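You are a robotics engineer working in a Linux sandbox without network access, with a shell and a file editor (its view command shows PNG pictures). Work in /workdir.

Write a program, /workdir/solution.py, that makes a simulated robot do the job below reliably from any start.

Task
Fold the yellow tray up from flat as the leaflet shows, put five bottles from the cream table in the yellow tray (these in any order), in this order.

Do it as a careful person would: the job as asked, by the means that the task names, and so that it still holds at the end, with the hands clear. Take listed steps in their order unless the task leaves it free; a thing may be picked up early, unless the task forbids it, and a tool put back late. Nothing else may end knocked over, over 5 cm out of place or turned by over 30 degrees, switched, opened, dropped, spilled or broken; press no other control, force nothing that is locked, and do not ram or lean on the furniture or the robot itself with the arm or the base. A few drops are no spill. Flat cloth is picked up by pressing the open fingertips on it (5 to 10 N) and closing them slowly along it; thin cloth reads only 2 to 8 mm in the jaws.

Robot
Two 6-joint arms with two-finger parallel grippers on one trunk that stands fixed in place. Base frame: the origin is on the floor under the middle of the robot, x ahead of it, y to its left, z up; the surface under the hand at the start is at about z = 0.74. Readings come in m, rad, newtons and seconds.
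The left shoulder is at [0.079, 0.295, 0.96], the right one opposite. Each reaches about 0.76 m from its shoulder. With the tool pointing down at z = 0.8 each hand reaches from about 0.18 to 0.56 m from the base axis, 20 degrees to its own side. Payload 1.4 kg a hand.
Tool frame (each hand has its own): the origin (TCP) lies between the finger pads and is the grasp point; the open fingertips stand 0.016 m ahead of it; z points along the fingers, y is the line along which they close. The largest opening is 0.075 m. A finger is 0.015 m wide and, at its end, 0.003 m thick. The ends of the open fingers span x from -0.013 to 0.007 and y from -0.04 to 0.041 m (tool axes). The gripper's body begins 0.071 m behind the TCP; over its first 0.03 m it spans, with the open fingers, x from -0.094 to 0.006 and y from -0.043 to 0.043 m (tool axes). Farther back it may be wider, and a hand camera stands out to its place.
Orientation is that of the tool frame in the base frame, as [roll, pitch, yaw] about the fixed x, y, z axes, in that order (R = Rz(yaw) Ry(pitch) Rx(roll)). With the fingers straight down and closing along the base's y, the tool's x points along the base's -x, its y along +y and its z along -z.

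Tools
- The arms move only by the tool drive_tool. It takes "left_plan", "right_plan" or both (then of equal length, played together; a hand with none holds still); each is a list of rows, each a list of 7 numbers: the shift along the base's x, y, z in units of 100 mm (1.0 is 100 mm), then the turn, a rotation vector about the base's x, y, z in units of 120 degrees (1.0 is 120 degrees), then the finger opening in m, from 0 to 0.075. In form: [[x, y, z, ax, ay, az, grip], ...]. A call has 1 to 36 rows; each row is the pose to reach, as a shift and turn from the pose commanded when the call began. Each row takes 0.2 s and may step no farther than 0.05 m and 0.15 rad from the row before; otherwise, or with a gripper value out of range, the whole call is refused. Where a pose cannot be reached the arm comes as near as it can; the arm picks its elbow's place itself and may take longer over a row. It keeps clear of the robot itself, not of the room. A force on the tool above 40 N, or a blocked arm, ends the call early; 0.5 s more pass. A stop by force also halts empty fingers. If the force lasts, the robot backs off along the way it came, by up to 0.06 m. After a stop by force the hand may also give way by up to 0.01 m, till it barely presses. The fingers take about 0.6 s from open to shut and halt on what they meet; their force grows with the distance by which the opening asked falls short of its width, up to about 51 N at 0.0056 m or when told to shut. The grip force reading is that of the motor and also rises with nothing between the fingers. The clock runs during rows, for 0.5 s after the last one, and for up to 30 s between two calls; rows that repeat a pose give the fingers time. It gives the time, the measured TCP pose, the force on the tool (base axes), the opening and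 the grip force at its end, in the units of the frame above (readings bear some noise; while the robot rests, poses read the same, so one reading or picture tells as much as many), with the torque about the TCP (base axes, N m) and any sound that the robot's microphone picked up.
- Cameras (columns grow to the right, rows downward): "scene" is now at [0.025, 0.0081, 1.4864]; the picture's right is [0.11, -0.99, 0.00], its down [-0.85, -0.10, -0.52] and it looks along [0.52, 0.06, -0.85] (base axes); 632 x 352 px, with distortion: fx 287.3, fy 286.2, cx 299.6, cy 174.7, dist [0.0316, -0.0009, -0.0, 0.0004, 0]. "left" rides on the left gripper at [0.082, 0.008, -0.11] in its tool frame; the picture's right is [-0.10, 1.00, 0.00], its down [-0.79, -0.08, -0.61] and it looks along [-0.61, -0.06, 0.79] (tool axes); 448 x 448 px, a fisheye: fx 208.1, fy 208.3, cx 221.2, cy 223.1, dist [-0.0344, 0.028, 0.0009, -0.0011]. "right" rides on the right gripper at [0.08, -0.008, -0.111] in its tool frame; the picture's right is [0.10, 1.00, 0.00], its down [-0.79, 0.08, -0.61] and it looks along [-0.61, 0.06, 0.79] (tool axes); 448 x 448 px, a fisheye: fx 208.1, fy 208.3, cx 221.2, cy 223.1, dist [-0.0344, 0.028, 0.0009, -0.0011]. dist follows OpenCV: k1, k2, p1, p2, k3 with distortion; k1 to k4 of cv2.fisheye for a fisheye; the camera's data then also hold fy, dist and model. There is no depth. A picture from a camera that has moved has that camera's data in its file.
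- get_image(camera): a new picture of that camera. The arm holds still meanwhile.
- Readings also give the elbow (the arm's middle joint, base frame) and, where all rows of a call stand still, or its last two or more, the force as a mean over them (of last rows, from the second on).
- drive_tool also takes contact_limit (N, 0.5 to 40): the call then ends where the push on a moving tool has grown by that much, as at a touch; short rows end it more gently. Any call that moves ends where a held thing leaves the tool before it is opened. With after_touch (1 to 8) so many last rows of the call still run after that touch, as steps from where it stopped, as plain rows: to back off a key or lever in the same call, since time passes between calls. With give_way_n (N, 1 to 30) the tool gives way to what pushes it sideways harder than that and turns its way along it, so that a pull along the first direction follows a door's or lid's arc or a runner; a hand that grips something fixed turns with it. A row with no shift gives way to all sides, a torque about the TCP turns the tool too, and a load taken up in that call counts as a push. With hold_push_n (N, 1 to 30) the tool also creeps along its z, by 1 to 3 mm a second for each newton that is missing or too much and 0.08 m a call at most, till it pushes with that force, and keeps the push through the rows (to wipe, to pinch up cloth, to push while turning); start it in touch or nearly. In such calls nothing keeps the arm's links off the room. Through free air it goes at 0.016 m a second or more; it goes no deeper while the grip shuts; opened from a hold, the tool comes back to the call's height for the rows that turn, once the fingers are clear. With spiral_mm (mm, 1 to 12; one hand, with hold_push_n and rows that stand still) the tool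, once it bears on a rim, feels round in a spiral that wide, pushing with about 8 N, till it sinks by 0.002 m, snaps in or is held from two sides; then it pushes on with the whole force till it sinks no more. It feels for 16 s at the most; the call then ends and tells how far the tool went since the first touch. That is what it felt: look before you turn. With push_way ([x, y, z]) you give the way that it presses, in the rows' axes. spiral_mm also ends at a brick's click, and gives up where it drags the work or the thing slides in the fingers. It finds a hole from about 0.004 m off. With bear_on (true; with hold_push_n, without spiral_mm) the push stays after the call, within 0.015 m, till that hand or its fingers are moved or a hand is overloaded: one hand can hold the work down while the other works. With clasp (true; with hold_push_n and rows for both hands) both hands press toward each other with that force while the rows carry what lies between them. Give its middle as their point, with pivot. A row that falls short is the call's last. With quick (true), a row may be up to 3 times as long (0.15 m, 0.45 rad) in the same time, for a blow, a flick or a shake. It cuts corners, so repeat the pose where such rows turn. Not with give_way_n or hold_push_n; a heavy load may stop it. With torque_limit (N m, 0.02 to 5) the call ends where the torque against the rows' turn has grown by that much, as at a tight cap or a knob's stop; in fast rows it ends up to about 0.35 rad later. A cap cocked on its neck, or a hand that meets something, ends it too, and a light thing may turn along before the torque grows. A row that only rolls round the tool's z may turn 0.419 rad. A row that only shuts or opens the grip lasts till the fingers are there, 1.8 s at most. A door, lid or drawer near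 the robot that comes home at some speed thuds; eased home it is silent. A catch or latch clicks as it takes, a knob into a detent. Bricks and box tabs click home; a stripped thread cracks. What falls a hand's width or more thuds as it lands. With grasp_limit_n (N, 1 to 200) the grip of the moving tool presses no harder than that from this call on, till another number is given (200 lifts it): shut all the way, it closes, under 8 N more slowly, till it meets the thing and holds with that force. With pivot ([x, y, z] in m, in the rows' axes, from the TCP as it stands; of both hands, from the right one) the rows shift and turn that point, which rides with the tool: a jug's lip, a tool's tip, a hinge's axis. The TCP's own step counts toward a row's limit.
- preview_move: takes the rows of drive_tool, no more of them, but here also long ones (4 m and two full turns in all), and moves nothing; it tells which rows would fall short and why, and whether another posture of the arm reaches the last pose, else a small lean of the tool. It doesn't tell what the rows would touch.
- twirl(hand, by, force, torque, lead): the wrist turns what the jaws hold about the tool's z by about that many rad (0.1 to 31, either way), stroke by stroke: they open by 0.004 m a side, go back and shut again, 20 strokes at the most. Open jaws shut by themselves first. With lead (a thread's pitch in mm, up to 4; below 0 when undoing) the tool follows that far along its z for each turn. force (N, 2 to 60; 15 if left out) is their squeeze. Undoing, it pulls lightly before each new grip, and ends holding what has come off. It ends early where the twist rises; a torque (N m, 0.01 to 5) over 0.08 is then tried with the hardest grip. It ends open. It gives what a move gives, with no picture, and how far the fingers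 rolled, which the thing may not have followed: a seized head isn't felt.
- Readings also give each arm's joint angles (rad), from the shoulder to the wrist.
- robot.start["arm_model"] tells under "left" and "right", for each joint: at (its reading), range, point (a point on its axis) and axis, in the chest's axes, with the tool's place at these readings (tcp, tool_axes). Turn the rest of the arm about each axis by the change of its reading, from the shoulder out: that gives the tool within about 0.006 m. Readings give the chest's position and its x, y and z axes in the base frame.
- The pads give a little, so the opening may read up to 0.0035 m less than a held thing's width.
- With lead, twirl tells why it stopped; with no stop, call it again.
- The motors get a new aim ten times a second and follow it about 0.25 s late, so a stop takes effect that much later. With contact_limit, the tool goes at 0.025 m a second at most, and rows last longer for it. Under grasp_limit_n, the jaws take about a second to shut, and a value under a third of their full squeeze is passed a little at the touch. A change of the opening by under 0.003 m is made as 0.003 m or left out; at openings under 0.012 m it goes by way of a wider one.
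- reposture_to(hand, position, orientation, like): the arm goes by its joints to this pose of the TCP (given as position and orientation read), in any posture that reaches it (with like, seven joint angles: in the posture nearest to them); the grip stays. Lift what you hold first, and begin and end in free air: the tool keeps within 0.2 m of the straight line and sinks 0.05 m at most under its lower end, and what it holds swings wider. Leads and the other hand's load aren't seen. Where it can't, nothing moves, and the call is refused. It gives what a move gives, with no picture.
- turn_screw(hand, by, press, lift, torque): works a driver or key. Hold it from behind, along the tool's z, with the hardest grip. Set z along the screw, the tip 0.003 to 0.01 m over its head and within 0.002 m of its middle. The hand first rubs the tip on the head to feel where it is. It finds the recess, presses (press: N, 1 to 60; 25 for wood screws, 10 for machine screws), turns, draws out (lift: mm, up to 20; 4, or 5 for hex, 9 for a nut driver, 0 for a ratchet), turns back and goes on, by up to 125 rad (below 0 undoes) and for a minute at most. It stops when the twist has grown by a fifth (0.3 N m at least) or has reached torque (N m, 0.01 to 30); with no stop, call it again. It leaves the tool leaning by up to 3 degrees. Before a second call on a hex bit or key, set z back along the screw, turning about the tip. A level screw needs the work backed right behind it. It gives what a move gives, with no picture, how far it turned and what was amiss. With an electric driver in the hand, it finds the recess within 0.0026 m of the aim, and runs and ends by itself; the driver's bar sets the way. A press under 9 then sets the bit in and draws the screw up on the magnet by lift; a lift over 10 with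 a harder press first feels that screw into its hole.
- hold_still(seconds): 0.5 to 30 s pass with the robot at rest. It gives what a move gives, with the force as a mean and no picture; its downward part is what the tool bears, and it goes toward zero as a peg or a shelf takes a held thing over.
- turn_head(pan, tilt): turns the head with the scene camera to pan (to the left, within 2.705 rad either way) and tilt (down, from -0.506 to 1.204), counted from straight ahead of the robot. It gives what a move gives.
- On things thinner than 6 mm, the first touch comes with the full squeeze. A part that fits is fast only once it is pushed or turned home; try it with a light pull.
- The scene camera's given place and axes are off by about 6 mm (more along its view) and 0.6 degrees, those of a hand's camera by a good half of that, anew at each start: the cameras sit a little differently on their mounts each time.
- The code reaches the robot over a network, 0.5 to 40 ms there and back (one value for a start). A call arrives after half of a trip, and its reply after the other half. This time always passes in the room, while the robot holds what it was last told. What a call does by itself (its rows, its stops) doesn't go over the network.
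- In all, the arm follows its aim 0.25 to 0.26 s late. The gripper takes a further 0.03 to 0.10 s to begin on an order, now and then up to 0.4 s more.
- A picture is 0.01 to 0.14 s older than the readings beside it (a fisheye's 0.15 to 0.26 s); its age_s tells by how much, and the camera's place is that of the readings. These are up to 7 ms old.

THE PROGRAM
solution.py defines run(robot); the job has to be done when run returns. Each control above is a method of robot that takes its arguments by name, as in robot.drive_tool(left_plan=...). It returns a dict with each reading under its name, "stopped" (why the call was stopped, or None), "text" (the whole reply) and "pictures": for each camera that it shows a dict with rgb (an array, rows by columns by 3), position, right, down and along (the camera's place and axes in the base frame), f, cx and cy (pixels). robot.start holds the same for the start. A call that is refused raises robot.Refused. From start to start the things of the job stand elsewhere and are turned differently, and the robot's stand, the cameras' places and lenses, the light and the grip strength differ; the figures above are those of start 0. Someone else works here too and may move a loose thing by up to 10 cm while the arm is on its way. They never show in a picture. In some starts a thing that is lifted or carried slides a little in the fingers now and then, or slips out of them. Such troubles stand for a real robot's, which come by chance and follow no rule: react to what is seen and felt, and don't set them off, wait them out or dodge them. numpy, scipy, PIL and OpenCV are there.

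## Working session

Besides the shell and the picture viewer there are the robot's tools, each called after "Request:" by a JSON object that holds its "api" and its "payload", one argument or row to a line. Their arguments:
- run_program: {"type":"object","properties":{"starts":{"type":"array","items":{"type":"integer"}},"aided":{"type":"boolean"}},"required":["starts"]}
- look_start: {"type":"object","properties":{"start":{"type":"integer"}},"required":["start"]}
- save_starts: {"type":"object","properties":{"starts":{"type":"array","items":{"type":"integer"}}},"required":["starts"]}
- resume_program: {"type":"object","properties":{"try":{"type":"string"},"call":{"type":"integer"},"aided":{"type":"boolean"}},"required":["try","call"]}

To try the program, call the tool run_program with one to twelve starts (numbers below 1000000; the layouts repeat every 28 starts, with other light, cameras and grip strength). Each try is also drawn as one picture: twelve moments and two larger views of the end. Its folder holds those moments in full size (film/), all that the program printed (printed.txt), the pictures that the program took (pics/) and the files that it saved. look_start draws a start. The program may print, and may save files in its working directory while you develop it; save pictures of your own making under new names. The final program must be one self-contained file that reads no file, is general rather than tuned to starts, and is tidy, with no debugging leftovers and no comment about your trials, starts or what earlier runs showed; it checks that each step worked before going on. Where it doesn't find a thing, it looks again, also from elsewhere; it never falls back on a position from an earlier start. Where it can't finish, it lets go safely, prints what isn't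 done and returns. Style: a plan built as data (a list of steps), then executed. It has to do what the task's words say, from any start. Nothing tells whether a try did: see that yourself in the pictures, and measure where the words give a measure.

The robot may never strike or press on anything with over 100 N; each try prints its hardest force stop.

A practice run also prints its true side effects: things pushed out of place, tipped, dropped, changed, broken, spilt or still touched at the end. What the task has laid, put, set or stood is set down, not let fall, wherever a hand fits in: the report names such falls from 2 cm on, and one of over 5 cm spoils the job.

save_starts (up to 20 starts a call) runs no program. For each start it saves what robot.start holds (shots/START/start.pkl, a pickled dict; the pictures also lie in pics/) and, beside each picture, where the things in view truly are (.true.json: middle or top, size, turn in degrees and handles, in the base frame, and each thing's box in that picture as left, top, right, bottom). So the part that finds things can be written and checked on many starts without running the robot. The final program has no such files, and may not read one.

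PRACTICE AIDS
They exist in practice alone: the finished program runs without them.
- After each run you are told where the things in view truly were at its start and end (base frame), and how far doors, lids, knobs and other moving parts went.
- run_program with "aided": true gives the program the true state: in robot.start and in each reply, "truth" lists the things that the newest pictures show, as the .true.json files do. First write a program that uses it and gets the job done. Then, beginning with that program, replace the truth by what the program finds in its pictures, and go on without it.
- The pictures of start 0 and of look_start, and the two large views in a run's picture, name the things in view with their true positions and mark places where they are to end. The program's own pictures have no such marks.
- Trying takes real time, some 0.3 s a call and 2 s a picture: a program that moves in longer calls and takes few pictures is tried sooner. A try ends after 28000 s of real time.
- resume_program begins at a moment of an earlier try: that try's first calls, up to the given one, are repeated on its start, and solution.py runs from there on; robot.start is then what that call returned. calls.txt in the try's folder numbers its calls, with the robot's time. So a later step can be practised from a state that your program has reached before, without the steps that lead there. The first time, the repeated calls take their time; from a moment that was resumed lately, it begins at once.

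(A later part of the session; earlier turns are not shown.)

```bash
cd /workdir
for r in 038 053 054 055; do echo == $r; awk '/^def run\(robot\):/{c++} c==1' runs/${r}_start19/solution.py | sed '/^_run=run/,$d' | cut -c1-260; done; grep -h "^wall\|^1[0-9][0-9] \|^8[0-9] " runs/054_start19/out.txt | cut -c1-200; python3 - <<'EOF'
import cv2,numpy as np
a=cv2.imread('/workdir/runs/061_start19/x_bottle.png'); b=cv2.imread('/workdir/runs/063_start19/x_latched.png')
cv2.imwrite('/workdir/tmp/m.png',np.hstack([a,cv2.resize(b[130:354,224:448],None,fx=2,fy=2,interpolation=cv2.INTER_CUBIC)]))
EOF
```

```text
== 038
def run(robot):
    j=load(robot,'035_start19','hold'); t=j.tray; h='left'; s,e=1,1
    tool=grab_ear(j,h,s,e,8); save('pinch',j)
    rigid(j,h,s,tool,[5,10,15,20,30,40,50,60,50,40,30,25])
    w=j.rig.arms[h].aim(tool).but(grip=.04,rows=3); j.rig.move(h,[w,w.but(-w.R[:,2]*.06)]); say(j,h,'released'); look(j,h,tool,'rel'); save('rel',j)
== 053
def run(robot):
    j=load(robot,'038_start19','rel'); t=j.tray
    unhold(j,'right'); away(j,'right')
    h,u,al,gam,roll=plan_wall(j,1,1,143,['left'])
    wallpinch(j,h,1,u,al,gam,roll); save('pinch',j)
    wallswing(j,h,1,u,gam,roll,[80,90,100,115,130,143,-30,143,120,100,88]); release(j,h); save('far',j)
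== 054
def run(robot):
    j=load(robot,'038_start19','rel'); t=j.tray
    unhold(j,'right'); away(j,'right'); truelook(j)
    h,u,gam,roll='left',.112,0,90
    wallpinch(j,h,1,u,gam,roll); save('pinch',j)
    wallswing(j,h,1,u,gam,roll,[100,115,130,143,-30,143,120,100,88],d0=.005); release(j,h); save('far',j)
== 055
def run(robot):
    j=load(robot,'054_start19','far'); t=j.tray; truelook(j)
    away(j,'left'); hold(j,'right',-.05,-.07,pose(15,10,0),15)
    earswing(j,'left',-1,1,35,70,holder='right'); save('near',j)
    away(j,'left'); wallpinch(j,'right',-1,-.06,20,90); save('held',j)
100 hand 99.4 lag [-0.9 -5.9 25. ] [  4.9  -2.9 -17.4] w 0.006 w+=82 e++=25 o+=1 0 [0.435, 0.049, 0.742]
115 hand 115.7 lag [  5.  -11.4  25.9] [ 10.8  -4.8 -22.3] w 0.0066 w+=96 e++=22 0 [0.448, 0.046, 0.742]
130 hand 135.8 lag [ 21.  -16.   34.9] [  4.6  -1.1 -10.9] w 0.007 w+=114 e++=23 o+=-10 t+=5 i+=3 2 [0.474, 0.044, 0.745]
143 hand 147.1 lag [ 13.7 -14.4  23.3] [-1.6  1.8 -5. ] w 0.004 w+=137 w-=1 e++=-3 t+=1 i+=1 0 [0.48, 0.047, 0.742]
143 hand 146.9 lag [ 11.5 -13.4  21.2] [ 0.   1.2 -6.1] w 0.0032 w+=141 w-=1 e++=-11 e-+=1 o+=2 t+=1 i+=1 e+-=-15 1 [0.481, 0.048, 0.744]
120 hand 123.2 lag [ 13.7 -12.4  19.8] [  3.1  -0.6 -10.2] w 0.002 w+=123 w-=1 e++=-1 e-+=1 o+=1 t+=1 i+=1 e+-=-1 0 [0.482, 0.048, 0.741]
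100 hand 104.6 lag [ 24.2 -13.1  26.3] [  0.7  -0.6 -11.3] w 0.002 w+=104 w-=1 e++=-1 e-+=1 o+=1 t+=1 i+=1 e+-=-1 0 [0.482, 0.048, 0.742]
88 hand 93.6 lag [ 28.7 -14.   27.4] [ -0.7  -0.2 -11.1] w 0.002 w+=94 w-=1 e++=-1 e-+=1 o+=1 t+=1 i+=1 e+-=-1 0 [0.48, 0.049, 0.742]
```

View /workdir/tmp/m.png

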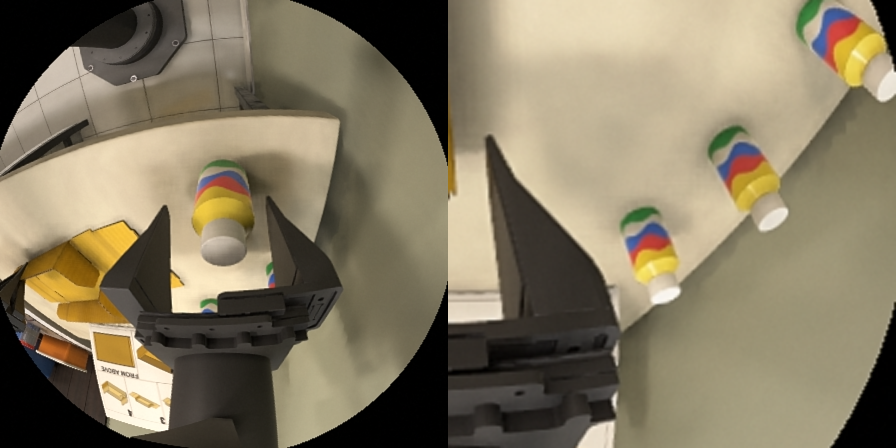

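```bash
cd /workdir && ls && wc -l src/*.py dev/*.py && cat src/a_math.py src/b_kin.py
```

```text
__pycache__
dev
mk.sh
mk2.sh
mk3.sh
out.sh
pics
runs
shots
solution.py
src
start0
tmp
    64 src/a_math.py
    89 src/b_kin.py
    68 src/c_cam.py
   147 src/d_rig.py
   188 src/e_tray.py
    18 src/f_room.py
    27 dev/cam0.py
    16 dev/e1.py
    27 dev/e10.py
    13 dev/e11.py
    24 dev/e12.py
    10 dev/e13.py
    16 dev/e14.py
    17 dev/e15.py
    15 dev/e16.py
    11 dev/e17.py
    11 dev/e18.py
    27 dev/e19.py
    27 dev/e2.py
    17 dev/e20.py
     7 dev/e21.py
    11 dev/e22.py
    27 dev/e3.py
    24 dev/e4.py
    27 dev/e5.py
    24 dev/e6.py
    26 dev/e7.py
    18 dev/e8.py
    18 dev/e9.py
    37 dev/fit0.py
    51 dev/h.py
   121 dev/lib0.py
   128 dev/lib1.py
    87 dev/lib2.py
    19 dev/mont.py
     8 dev/quiet.py
     8 dev/tail.py
    10 dev/tips.py
    23 dev/tops.py
    67 dev/tray0.py
   136 dev/x0.py
    59 dev/x1.py
     4 dev/x2.py
    22 dev/x3.py
    23 dev/x4.py
     5 dev/x5.py
   147 dev/y0.py
     6 dev/y1.py
    53 dev/y2.py
  2028 total
"""Fold a roll-end card tray up from flat and stand five bottles in it."""
import itertools
import math
import re

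import cv2
import numpy as np
from scipy.ndimage import map_coordinates
from scipy.optimize import least_squares
from scipy.spatial.transform import Rotation

A = np.array
X, Y, UP = np.eye(3)
DOWN = np.diag([-1., 1., -1.])
SIDES = ('left', 'right')
OTHER = {'left': 'right', 'right': 'left'}


class Trouble(Exception):
    """A step did not go as planned."""


# ---------------------------------------------------------------- geometry

def unit(v):
    v = A(v, float)
    return v / np.linalg.norm(v, axis=-1, keepdims=True)


def turn(vector):
    return cv2.Rodrigues(A(vector, float))[0]


def about(axis, degrees):
    return turn(A(axis) * math.radians(degrees))


def rotvec(R):
    return Rotation.from_matrix(R).as_rotvec()


def square(M):
    """The rotation nearest to M."""
    u, _, vt = np.linalg.svd(M)
    return u @ vt


def swing(start, degrees, toward=UP):
    """The direction start, swung toward another that is square to it."""
    return start * math.cos(math.radians(degrees)) + toward * math.sin(math.radians(degrees))


def aimed(azimuth, lean, roll=0):
    """Fingers down, leaning toward the azimuth, the camera on the low side unless rolled."""
    return about(UP, azimuth) @ about(Y, -lean) @ about(UP, roll) @ DOWN


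def wrap(angle):
    return (angle + np.pi) % (2 * np.pi) - np.pi


def dot(a, b):
    return (a * b).sum(-1)


# ---------------------------------------------------------------- the arms' kinematics and bulk

JOINTS = [0, 1, 3, 4, 5, 6]
# Spheres (x, y, z, radius) that cover a finger, y counted outward from its pad, and the rest of a hand.
FINGER = A([(x, y, z, r) for z, y, r, xs in (
    (14.5, .7, 1.5, (6, 0, -5)), (8, 1.5, 2.5, (5, -3, -11)), (0, 2.5, 3.5, (4, -7, -17)),
    (-14, 4.5, 6, (2, -13, -28)), (-32, 8, 9, (-1, -22, -42)), (-52, 14, 15, (-6, -30, -55, -80))) for x in xs]) / 1000
PALM = A([(x, y, -78, 20) for x in (-10, -45, -80) for y in (-28, 0, 28)]
         + [(-44, 0, z, 33) for z in (-110, -140, -170, -200)]
         + [(25, 0, -120, 14), (52, 0, -120, 14), (82, 0, -115, 26)]) / 1000
HAND = 2 * len(FINGER) + len(PALM)
RADII = np.r_[FINGER[:, 3], FINGER[:, 3], PALM[:, 3], .034, [.042] * 6]


class Chain:
    """Forward and inverse kinematics of one arm; all methods take stacks of poses too."""

    def __init__(self, model, origin, axes):
        self.at = A(model['at'])[JOINTS]
        self.range = A(model['range'])[JOINTS]
        self.points = origin + A(model['point'])[JOINTS] @ axes
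        self.axes = unit(A(model['axis'])[JOINTS] @ axes)
        self.tcp = origin + A(model['tcp']) @ axes
        self.R = square((A(model['tool_axes']) @ axes).T)
        self.skew = A([np.cross(np.eye(3), axis) for axis in self.axes])
        P = self.points
        wrist = P[5] + self.axes[5] * ((P[4] - P[5]) @ self.axes[5])
        self.wrist = self.R.T @ (wrist - self.tcp)
        self.links = [np.linalg.norm(a - b) for a, b in ((P[1], P[2]), (P[2], P[3]), (P[3], wrist))]
        self.shoulder = np.hypot(*(P[1] - P[0])[:2]), P[1][2]
        self.zero = self.angles(self.tcp, self.R)[0]
        slopes = wrap(self.angles(*self.fk(self.at + .01 * np.eye(6))[:2])[0] - self.zero) / .01
        self.to_joints = np.linalg.inv(np.round(slopes))

    def fk(self, q):
        """Tool place and axes, and each joint's point and axis."""
        q = A(q, float) - self.at
        R, t, points, axes = np.eye(3), np.zeros(3), [], []
        for i, K in enumerate(self.skew):
            points.append(R @ self.points[i] + t)
            axes.append(R @ self.axes[i])
            a = q[..., i, None, None]
            R = R @ (np.eye(3) + np.sin(a) * K + (1 - np.cos(a)) * (K @ K))
            t = points[-1] - R @ self.points[i]
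        return (R @ self.tcp + t, R @ self.R,
                np.stack(np.broadcast_arrays(*points), -2), np.stack(np.broadcast_arrays(*axes), -2))

    def angles(self, p, R):
        """The posture as plain geometric angles, and how much reach is left."""
        upper, fore, drop = self.links
        w = p + R @ self.wrist - self.points[0]
        heading = np.arctan2(w[..., 1], w[..., 0])
        out = np.stack([np.cos(heading), np.sin(heading), 0 * heading], -1)
        side, z = np.cross(UP, out), R[..., :, 2]
        pitch = np.arctan2(dot(z, out), -z[..., 2])
        r = dot(w, out) - drop * np.sin(pitch) - self.shoulder[0]
        h = w[..., 2] + self.points[0][2] + drop * np.cos(pitch) - self.shoulder[1]
        d = np.hypot(r, h)
        a = np.arccos(np.clip((upper ** 2 + d ** 2 - fore ** 2) / (2 * upper * d), -1, 1))
        b = np.arccos(np.clip((fore ** 2 + d ** 2 - upper ** 2) / (2 * fore * d), -1, 1))
        ahead = unit(np.cross(z, side))
        roll = np.arctan2(dot(R[..., :, 1], ahead), -dot(R[..., :, 0], ahead))
        rise = np.arctan2(h, r)
        return np.stack([heading, rise + a, rise - b, pitch, np.arcsin(np.clip(dot(z, side), -1, 1)), roll], -1), upper + fore - d

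    def ik(self, p, R):
        """Joint angles, and the room left to the nearest limit (rad; below 0 is out of reach)."""
        angles, slack = self.angles(p, R)
        q = self.at + wrap(angles - self.zero) @ self.to_joints
        q[..., 5] = wrap(q[..., 5])
        room = np.minimum(q - self.range[:, 0], self.range[:, 1] - q).min(-1)
        return q, np.minimum(room, 10 * slack)

    def spheres(self, q, grip):
        """Centres of the spheres (see RADII) that cover hand and forearm."""
        p, R, P, _ = self.fk(q)
        half = np.broadcast_to(A(grip, float) / 2, p.shape[:-1])[..., None, None]
        finger = FINGER[:, :3] + half * Y
        local = np.concatenate([finger, finger * [1, -1, 1], PALM[:, :3] + 0 * half], -2)
        hand = p[..., None, :] + local @ np.swapaxes(R, -1, -2)
        fore = P[..., 3:4, :] + (P[..., 2:3, :] - P[..., 3:4, :]) * np.linspace(0, 1, 6)[:, None]
        return np.concatenate([hand, P[..., 4:5, :], fore], -2)


def apart(a, b):
    """Least gap between two arms' spheres."""
    return (np.linalg.norm(a[..., :, None, :] - b[..., None, :, :], axis=-1) - RADII[:, None] - RADII).min((-1, -2))
```

```bash
cd /workdir && cat src/c_cam.py src/d_rig.py
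```

```text
# ---------------------------------------------------------------- cameras

class Camera:
    """A picture with its lens and its place in the base frame."""

    def __init__(self, picture):
        self.rgb = picture['rgb']
        self.p = A(picture['position'], float)
        self.R = square(A([picture['right'], picture['down'], picture['along']]).T)
        self.f = A([picture['f'], picture.get('fy', picture['f'])])
        self.centre = A([picture['cx'], picture['cy']])
        self.dist = A(picture.get('dist', [0] * 5), float)
        self.fisheye = picture.get('model') == 'fisheye'

    def project(self, points, p=None, R=None):
        """Pixels of points, seen from the camera's place or from another."""
        v = (A(points, float) - (self.p if p is None else p)) @ (self.R if R is None else R)
        d = self.dist
        if self.fisheye:
            r = np.hypot(v[..., 0], v[..., 1]) + 1e-12
            angle = np.minimum(np.arctan2(r, v[..., 2]), 1.7)
            xy = v[..., :2] * (angle * np.polyval([*d[3::-1], 1], angle ** 2) / r)[..., None]
        else:
            x, y = np.moveaxis(np.clip(v[..., :2] / np.maximum(v[..., 2:], 1e-3), -3, 3), -1, 0)
            r = x * x + y * y
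            k = 1 + r * (d[0] + r * (d[1] + r * d[4]))
            xy = np.stack([x * k + 2 * d[2] * x * y + d[3] * (r + 2 * x * x),
                           y * k + 2 * d[3] * x * y + d[2] * (r + 2 * y * y)], -1)
        return xy * self.f + self.centre

    def rays(self, pixels):
        xy = (A(pixels, float) - self.centre) / self.f
        if self.fisheye:
            r = angle = np.hypot(xy[..., 0], xy[..., 1]) + 1e-12
            for _ in range(12):
                angle = r / np.polyval([*self.dist[3::-1], 1], angle ** 2)
            v = np.concatenate([xy * (np.sin(angle) / r)[..., None], np.cos(angle)[..., None]], -1)
        else:
            xy = cv2.undistortPoints(xy.reshape(-1, 1, 2), np.eye(3), self.dist).reshape(xy.shape)
            v = unit(np.concatenate([xy, np.ones_like(xy[..., :1])], -1))
        return v @ self.R.T

    def at_height(self, pixels, z):
        rays = self.rays(pixels)
        return self.p + rays * ((z - self.p[2]) / rays[..., 2])[..., None]


def sample(image, pixels, outside=0., order=1):
    return map_coordinates(image, [pixels[..., 1], pixels[..., 0]], order=order, cval=outside)


def fingertip_pixel(camera, guess):
    """The upper end of the dark finger near a pixel, or None."""
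    x0, y0 = np.round(guess).astype(int) - 16
    zoom = 6
    patch = camera.rgb[y0:y0 + 40, x0:x0 + 33].max(2).astype(np.float32)
    patch = cv2.resize(patch, None, fx=zoom, fy=zoom, interpolation=cv2.INTER_CUBIC)
    dark, light = np.percentile(patch, [4, 70])
    count, labels, stats, _ = cv2.connectedComponentsWithStats((patch < dark + .45 * (light - dark)).astype(np.uint8))
    if count < 2:
        return None
    ys, xs = np.nonzero(labels == 1 + np.argmax(stats[1:, 4]))
    end = ys < ys.min() + 2 * zoom
    if ys.min() == 0 or np.ptp(xs[end]) > 8 * zoom:
        return None
    return A([x0, y0]) + (A([xs[end].mean(), ys.min()]) + .5) / zoom - .5


# ---------------------------------------------------------------- moving the soft arms

OPEN = .075
TIP = A([0, 0, .016])
STIFFNESS = A([80., 80, 80, 10, 10, 10])                # N m / rad
FRICTION = A([.005, .015, .008, .012, .010, .007])      # rad by which a joint trails its command
NO_FORCE = np.zeros(3)


class Way:
    """A waypoint: where a point of the tool is to be, and the force that it exerts there."""

    def __init__(self, p, R, grip=None, force=NO_FORCE, tool=TIP, rows=1):
        self.p, self.R, self.grip, self.force, self.tool, self.rows = A(p, float), R, grip, A(force, float), tool, rows

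    def but(self, shift=0, **changes):
        return Way(**{**vars(self), 'p': self.p + shift, **changes})


def trace(start, ways, step=.03, turn_step=.1):
    """TCP places, axes, openings, forces and tool points along straight lines through the waypoints."""
    rows = []
    tcp, R, grip, force = start.p - start.R @ start.tool, start.R, start.grip, start.force
    for way in ways:
        first, spin = tcp + R @ way.tool, rotvec(way.R @ R.T)
        last = grip if way.grip is None else way.grip
        count = max(way.rows, math.ceil(max(np.linalg.norm(way.p - first) / step, np.linalg.norm(spin) / turn_step) - .05))
        for f in np.arange(1, count + 1) / count:
            axes = turn(spin * f) @ R
            rows.append((first + (way.p - first) * f - axes @ way.tool, axes, grip + (last - grip) * f,
                         force + (way.force - force) * f, way.tool))
        tcp, R, grip, force, _ = rows[-1]
    return [A(column) for column in zip(*rows)]


class Arm:
    """One arm: its readings, its goal, and what the hand camera has taught about its errors."""

    def __init__(self, side, start):
        self.side, self.sign = side, 1 if side == 'left' else -1
        self.chain = Chain(start['arm_model'][side], A(start['chest position']), A(start['chest axes']))
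        self.read = self.goal = self.order = self.chain.at
        self.grip = self.width = start[side + '_grip_width']
        self.force, self.heading = NO_FORCE, np.zeros(6)
        self.offset, self.play, self.friction = np.zeros(6), np.full(6, .005), FRICTION
        self.mount_shift, self.mount_turn = np.zeros(3), np.zeros(3)

    def joints(self):
        return self.read + self.offset - self.play * self.heading

    def pose(self):
        return self.chain.fk(self.joints())[:2]

    def mounted(self, camera, shift=None, twist=None):
        """The hand camera's true place and axes in the tool frame."""
        shift, twist = (self.mount_shift, self.mount_turn) if shift is None else (shift, twist)
        return TIP + turn(twist) @ (camera.mount[0] + shift - TIP), turn(twist) @ camera.mount[1]

    def point(self, tool=TIP):
        p, R = self.pose()
        return p + R @ tool

    def aim(self, tool=TIP):
        """The waypoint last driven to."""
        p, R = self.chain.fk(self.goal)[:2]
        return Way(p + R @ tool, R, self.grip, self.force, tool)

    def levers(self, q, tool):
        p, R, points, axes = self.chain.fk(q)
        return np.cross(axes, (p + (R @ tool[..., None])[..., 0])[..., None, :] - points)

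    def felt(self, tool=TIP):
        """The force that the tool exerts, from how far the joints stand off their commands."""
        weight = 1 / (STIFFNESS * FRICTION)
        torque = STIFFNESS * (self.order - self.read - self.friction * self.heading)
        return np.linalg.lstsq(self.levers(self.joints(), tool) * weight[:, None], torque * weight, rcond=None)[0]

    def spheres(self):
        return self.chain.spheres(self.joints(), self.grip)


class Rig:
    """The robot's controls, with the joints' give, friction and offsets made up for."""

    def __init__(self, robot):
        self.robot = robot
        self.arms = {side: Arm(side, robot.start) for side in SIDES}
        self.reply, self.clicks = robot.start, 0

    def note(self, reply):
        if 'left_position' in reply:
            self.reply = reply
            for side, arm in self.arms.items():
                arm.read, arm.width = A(reply[side + '_joint angles'])[JOINTS], reply[side + '_grip_width']
        self.clicks += 'click' in reply['text']
        return reply

    def move(self, side, ways, step=.03, turn_step=.1, **options):
        arm = self.arms[side]
        p, R, grips, forces, tools = trace(arm.aim(), ways, step, turn_step)
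        q, room = arm.chain.ik(p, R)
        if room.min() < -.05:
            raise Trouble(f'the {side} hand cannot reach that far')
        self.drive(side, q, grips, (arm.levers(q, tools) @ forces[..., None])[..., 0], forces, **options)

    def drive(self, side, path, grips, torques, forces, carrying=False, **options):
        """Follow a path of joint angles."""
        arm = self.arms[side]
        steps, lapses = list(zip(path, grips, torques, forces)), 0
        while steps:
            rows, goal, heading, order = [], arm.goal, arm.heading, arm.order
            for index, (q, grip, torque, force) in enumerate(steps):
                heading = np.clip(heading + (q - goal) / .003, -1, 1)
                target = q - arm.offset + heading * (arm.friction + arm.play) + torque / STIFFNESS
                target = np.clip(target, arm.chain.range[:, 0] + .005, arm.chain.range[:, 1] - .005)
                (p0, p1), (R0, R1) = arm.chain.fk([order, target])[:2]
                count = math.ceil(max(np.linalg.norm(p1 - p0) / .045, np.linalg.norm(rotvec(R1 @ R0.T)) / .14, .1))
                if len(rows) + count > 36:
                    break
                rows += [(order + (target - order) * k / count, q, heading, grip, force, index) for k in range(1, count + 1)]
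                goal, order = q, target
            p, R = arm.chain.fk([arm.order] + [row[0] for row in rows])[:2]
            plan = np.c_[(p[1:] - p[0]) * 10, rotvec(R[1:] @ R[0].T) / math.radians(120),
                         np.clip([row[3] for row in rows], 0, OPEN)]
            reply = self.note(self.robot.drive_tool(**{side + '_plan': plan.tolist()}, **options))
            stop = reply['stopped'] or ('out of reach' if 'out of reach' in reply['text'] else None)
            where = re.search(r'row (\d+)', stop or '')
            arm.order, arm.goal, arm.heading, arm.grip, arm.force, index = rows[min(int(where[1]), len(rows)) - 1 if where else -1]
            steps = steps[index + (not stop):]
            if stop:
                arm.order, arm.force, lapses = arm.read, NO_FORCE, lapses + 1
                arm.goal = arm.joints()
                if 'left the tool' not in stop or carrying or lapses > 5:
                    raise Trouble(f'the {side} arm was stopped: {stop}')

    def picture(self, name):
        camera = Camera(self.note(self.robot.get_image(camera=name))['pictures'][name])
        if name in SIDES:
            arm = self.arms[name]
            R = Rotation.from_euler('xyz', self.reply[name + '_orientation']).as_matrix()
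            camera.mount = R.T @ (camera.p - self.reply[name + '_position']), R.T @ camera.R
            camera.read, camera.heading = arm.read, arm.heading
            (p, R), (place, axes) = arm.pose(), arm.mounted(camera)
            camera.p, camera.R = p + R @ place, R @ axes
        return camera
```

```bash
cd /workdir && cat src/e_tray.py src/f_room.py
```

```text
# ---------------------------------------------------------------- the tray's pattern
# Tray frame: origin under the floor's middle, x across (away from the robot), y along (to the left).

CARD = .003
HALF_WIDTH, HALF_LENGTH = .069, .113        # the floor, to its creases
WALL, EAR_ROOT, EAR, OUTER, TOP, INNER = .0483, .110, .066, .0485, .0065, .047


def pattern():
    """Each panel's parent, hinge point, hinge axis and outline in the flat blank."""
    w, n, z = HALF_WIDTH, HALF_LENGTH, CARD / 2
    ridge, lip = n + OUTER, n + OUTER + TOP
    panels = {'floor': (None, None, None, A([(w, -n), (w, n), (-w, n), (-w, -n)]))}
    for s in (1, -1):
        outline = A([(w, -.1115), (w + WALL, -.1115), (w + WALL, .1115), (w, .1115)])
        panels['wall', s] = 'floor', A([s * w, 0, z]), -s * Y, outline * [s, 1]
        for e in (1, -1):
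            outline = A([(.1155, .110), (.113, .150), (.0997, .176), (.0765, .176), (.0727, .172), (.0727, .110)])
            panels['ear', s, e] = ('wall', s), A([0, e * EAR_ROOT, z]), e * X, outline * [s, e]
    for e in (1, -1):
        for name, parent, y0, y1, x0, x1 in (('outer', 'floor', n, ridge, .0705, .0705),
                                             ('top', ('outer', e), ridge, lip, .067, .067),
                                             ('inner', ('top', e), lip, lip + INNER, .0667, .0638)):
            panels[name, e] = parent, A([0, e * y0, z]), e * X, A([(x0, y0), (x1, y1), (-x1, y1), (-x0, y0)]) * [1, e]
    return panels


PANELS = pattern()
NAMES = list(PANELS)
HINGES = NAMES[1:]


def rim():
    """Points along the cut edges and the floor's creases: place, outward direction, panel, whether cut."""
    cut = {'wall': (1,), 'ear': (0, 1, 2, 4), 'outer': (0, 2), 'top': (), 'inner': (0, 1, 2)}
    bent = {'wall': (3,), 'ear': (5,), 'outer': (1, 3), 'top': (), 'inner': (3,)}
    rows = []
    for index, name in enumerate(NAMES[1:], 1):
        outline = PANELS[name][3]
        for edge in cut[name[0]] + bent[name[0]]:
            a, b = outline[edge], outline[(edge + 1) % len(outline)]
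            out = unit([b[1] - a[1], a[0] - b[0]])
            out *= np.sign(out @ (a - outline.mean(0)))
            count = max(2, round(np.linalg.norm(b - a) / .006))
            for f in (np.arange(count) + .7) / (count + .4):
                p = a + (b - a) * f
                on_tab = name[0] == 'inner' and edge == 1 and .021 < abs(p[0]) < .052
                if not on_tab:
                    rows.append(([*p, 0], [*out, 0], index, edge in cut[name[0]]))
    return [A(column) for column in zip(*rows)]


RIM = rim()


def frames(angles):
    """Axes and origins of all panels at these hinge angles (degrees)."""
    out = {'floor': (np.eye(3), np.zeros(3))}
    for name in HINGES:
        parent, point, axis, _ = PANELS[name]
        (R, t), bend = out[parent], about(axis, angles[name])
        out[name] = R @ bend, t + R @ (point - bend @ point)
    return A([R for R, _ in out.values()]), A([t for _, t in out.values()])


def cast(shape, eye, rays):
    """Distance along each ray to the first panel that it meets."""
    nearest = np.full(len(rays), np.inf)
    for name, R, t in zip(NAMES, *shape):
        o, d, outline = (eye - t) @ R, rays @ R, PANELS[name][3]
        reach = (CARD * (o[2] > CARD / 2) - o[2]) / np.where(abs(d[:, 2]) < 1e-9, 1e-9, d[:, 2])
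        rel = (o[:2] + d[:, :2] * reach[:, None])[:, None] - outline
        edge = np.roll(outline, -1, 0) - outline
        turns = edge[:, 0] * rel[..., 1] - edge[:, 1] * rel[..., 0]
        hit = (reach > 0) & ((turns >= 0).all(1) | (turns <= 0).all(1))
        nearest[hit] = np.minimum(nearest, reach)[hit]
    return nearest


def rim_points(shape, eye):
    """Place, outward direction and panel normal of the rim points, on the faces turned to the eye."""
    points, out, panel, _ = RIM
    R, t = shape[0][panel], shape[1][panel]
    upper = dot(eye - t, R[:, :, 2]) > CARD / 2
    return (R @ (points + np.outer(upper, CARD * UP))[..., None])[..., 0] + t, (R @ out[..., None])[..., 0], R[:, :, 2]


class Tray:
    """Where the tray is and how far each crease is folded."""

    def __init__(self, centre, yaw):
        self.centre, self.T = A(centre, float), about(UP, yaw)
        self.angles = dict.fromkeys(HINGES, 0.)

    def at(self, p):
        return self.centre + A(p, float) @ self.T.T

    def local(self, p):
        return (p - self.centre) @ self.T


# ---------------------------------------------------------------- seeing the tray

def yellowness(rgb):
    f = rgb.astype(np.float32)
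    return cv2.GaussianBlur((f[..., 0] + f[..., 1]) / 2 - f[..., 2], (0, 0), .6)


def robot_mask(rgb):
    dark = (cv2.GaussianBlur(rgb.max(2), (0, 0), 1) < 70).astype(np.uint8)
    return cv2.dilate(cv2.morphologyEx(dark, cv2.MORPH_OPEN, np.ones((7, 7), np.uint8)), np.ones((7, 7), np.uint8))


def track(camera, tray, free=(), radii=(16, 10, 6, 4, 3)):
    """Fit the pattern's outline to a picture.

    Gives the camera's place and axes in the tray frame, the hinge angles with the
    free ones refined, and the number of edge points that agree."""
    yellow, hidden = yellowness(camera.rgb), robot_mask(camera.rgb)
    p0, R0, x = tray.local(camera.p), tray.T.T @ camera.R, np.zeros(6 + len(free))

    def state(x):
        bends = {name: tray.angles[name] + math.degrees(d) for name, d in zip(free, x[6:])}
        return p0 + x[:3], turn(x[3:6]) @ R0, {**tray.angles, **bends}

    for radius in radii:
        p, R, angles = state(x)
        shape = frames(angles)
        points, out, normal = rim_points(shape, p)
        pixels = camera.project(points, p, R)
        along = camera.project(points + np.cross(normal, out) * .001, p, R) - pixels
        outward = camera.project(points + out * .001, p, R) - pixels
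        across = unit(along[:, ::-1] * [1, -1] + 1e-9)
        across *= np.sign(dot(across, outward))[:, None]
        seen = np.isinf(cast(shape, p, unit(points + out * .003 - p))) & (abs(dot(unit(points - p), normal)) > .2)
        steps = np.arange(-radius - 3, radius + 3.01, .5)
        line = pixels[:, None] + across[:, None] * steps[:, None]
        value, covered = sample(yellow, line), sample(hidden, line, 1, 0)
        drop, where, row = value[:, :-4] - value[:, 4:], steps[2:-2], np.arange(len(points))
        best = np.argmax((drop * (1 - .4 * abs(where) / radius))[:, 4:-4], 1) + 4
        near = best[:, None] + np.arange(-3, 4)
        weight = np.maximum(drop[row[:, None], near] - .4 * drop[row, best][:, None], 0)
        edges = pixels + across * (dot(weight, where[near]) / (weight.sum(1) + 1e-6))[:, None]
        ok = (seen & (drop[row, best] > 15) & (covered[row, best + 2] == 0)
              & (value[row, np.minimum(best + 8, len(steps) - 1)] < .6 * value[row, best - 4]))
        trust = np.where(RIM[3], 1, .3)[ok]

        def misfit(x):
            p, R, angles = state(x)
            moved = rim_points(frames(angles), p)[0] if free else points
            return np.r_[dot(camera.project(moved[ok], p, R) - edges[ok], across[ok]) * trust,
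                         x / A([.02] * 3 + [.07] * 3 + [.2] * len(free)) * radius / 6]

        fit = least_squares(misfit, x, loss='cauchy', f_scale=max(.5, radius / 5),
                            x_scale=[.01] * 3 + [.05] * (3 + len(free)), max_nfev=12)
        x = fit.x
    return (*state(x), int((abs(fit.fun[:ok.sum()]) < .7).sum()))


def calibrate(arm, tray, views):
    """Fit the arm's joint offsets and play, its camera's mount, and the tray's place to views of the blank."""
    tips = A([[.0083, y - .0007, .0119] for y in (-.0385, .0385)])
    shifts = []
    for camera, _, _ in views:
        p, R = camera.mount
        pixels = [fingertip_pixel(camera, guess) for guess in camera.project(tips, p, R)]
        if all(pixel is not None for pixel in pixels):
            fit = least_squares(lambda x: (camera.project(tips, p + x, R) - pixels).ravel(), np.zeros(3))
            if abs(fit.fun).max() < 1:
                shifts.append(fit.x)
    shift, doubt = (np.median(shifts, 0), .0002) if shifts else (np.zeros(3), .003)

    def misfit(x):
        T, errors = turn(x[20] * UP) @ tray.T, []
        for camera, p_seen, R_seen in views:
            p, R = arm.chain.fk(camera.read + x[:6] - x[6:12] * camera.heading)[:2]
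            place, axes = arm.mounted(camera, x[12:15], x[15:18])
            errors += [(p + R @ place - tray.centre - [*x[18:20], 0] - T @ p_seen) / .0015,
                       rotvec(R @ axes @ (T @ R_seen).T) / .006]
        return np.r_[np.concatenate(errors), x[:6] / [.015, .015, .02, .04, .04, .04], (x[6:12] - .005) / .004,
                     (x[12:15] - shift) / doubt, x[15:18] / .004, x[18:] / [.006, .006, .015]]

    x = least_squares(misfit, np.r_[arm.offset, arm.play, shift, np.zeros(6)], loss='soft_l1', x_scale=.01).x
    arm.goal = arm.goal + x[:6] - arm.offset
    arm.offset, arm.play, arm.mount_shift, arm.mount_turn = x[:6], np.maximum(x[6:12], 0), x[12:15], x[15:18]
    tray.centre, tray.T = tray.centre + [*x[18:20], 0], turn(x[20] * UP) @ tray.T


# ---------------------------------------------------------------- room to move

BOUNDS = A([[[*outline.min(0), 0], [*outline.max(0), CARD]] for *_, outline in PANELS.values()])
FINGERS = 2 * len(FINGER)
BACK = np.r_[np.tile(.016 - FINGER[:, 2], 2), np.full(len(RADII) - FINGERS, .1)]    # how far behind the tips
BERTH = np.interp(BACK, [0, .03, .1], [0, .003, .012])


def box_distance(points, low, high):
    return np.linalg.norm(np.maximum(np.maximum(low - points, points - high), 0), axis=-1)


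def panel_gaps(spheres, tray, angles):
    """Gap between each sphere and each panel."""
    R, t = frames(angles)
    local = np.einsum('...pi,pij->...pj', tray.local(spheres)[..., None, :] - t, R)
    return box_distance(local, BOUNDS[:, 0], BOUNDS[:, 1]) - (RADII + BERTH)[:, None]
```

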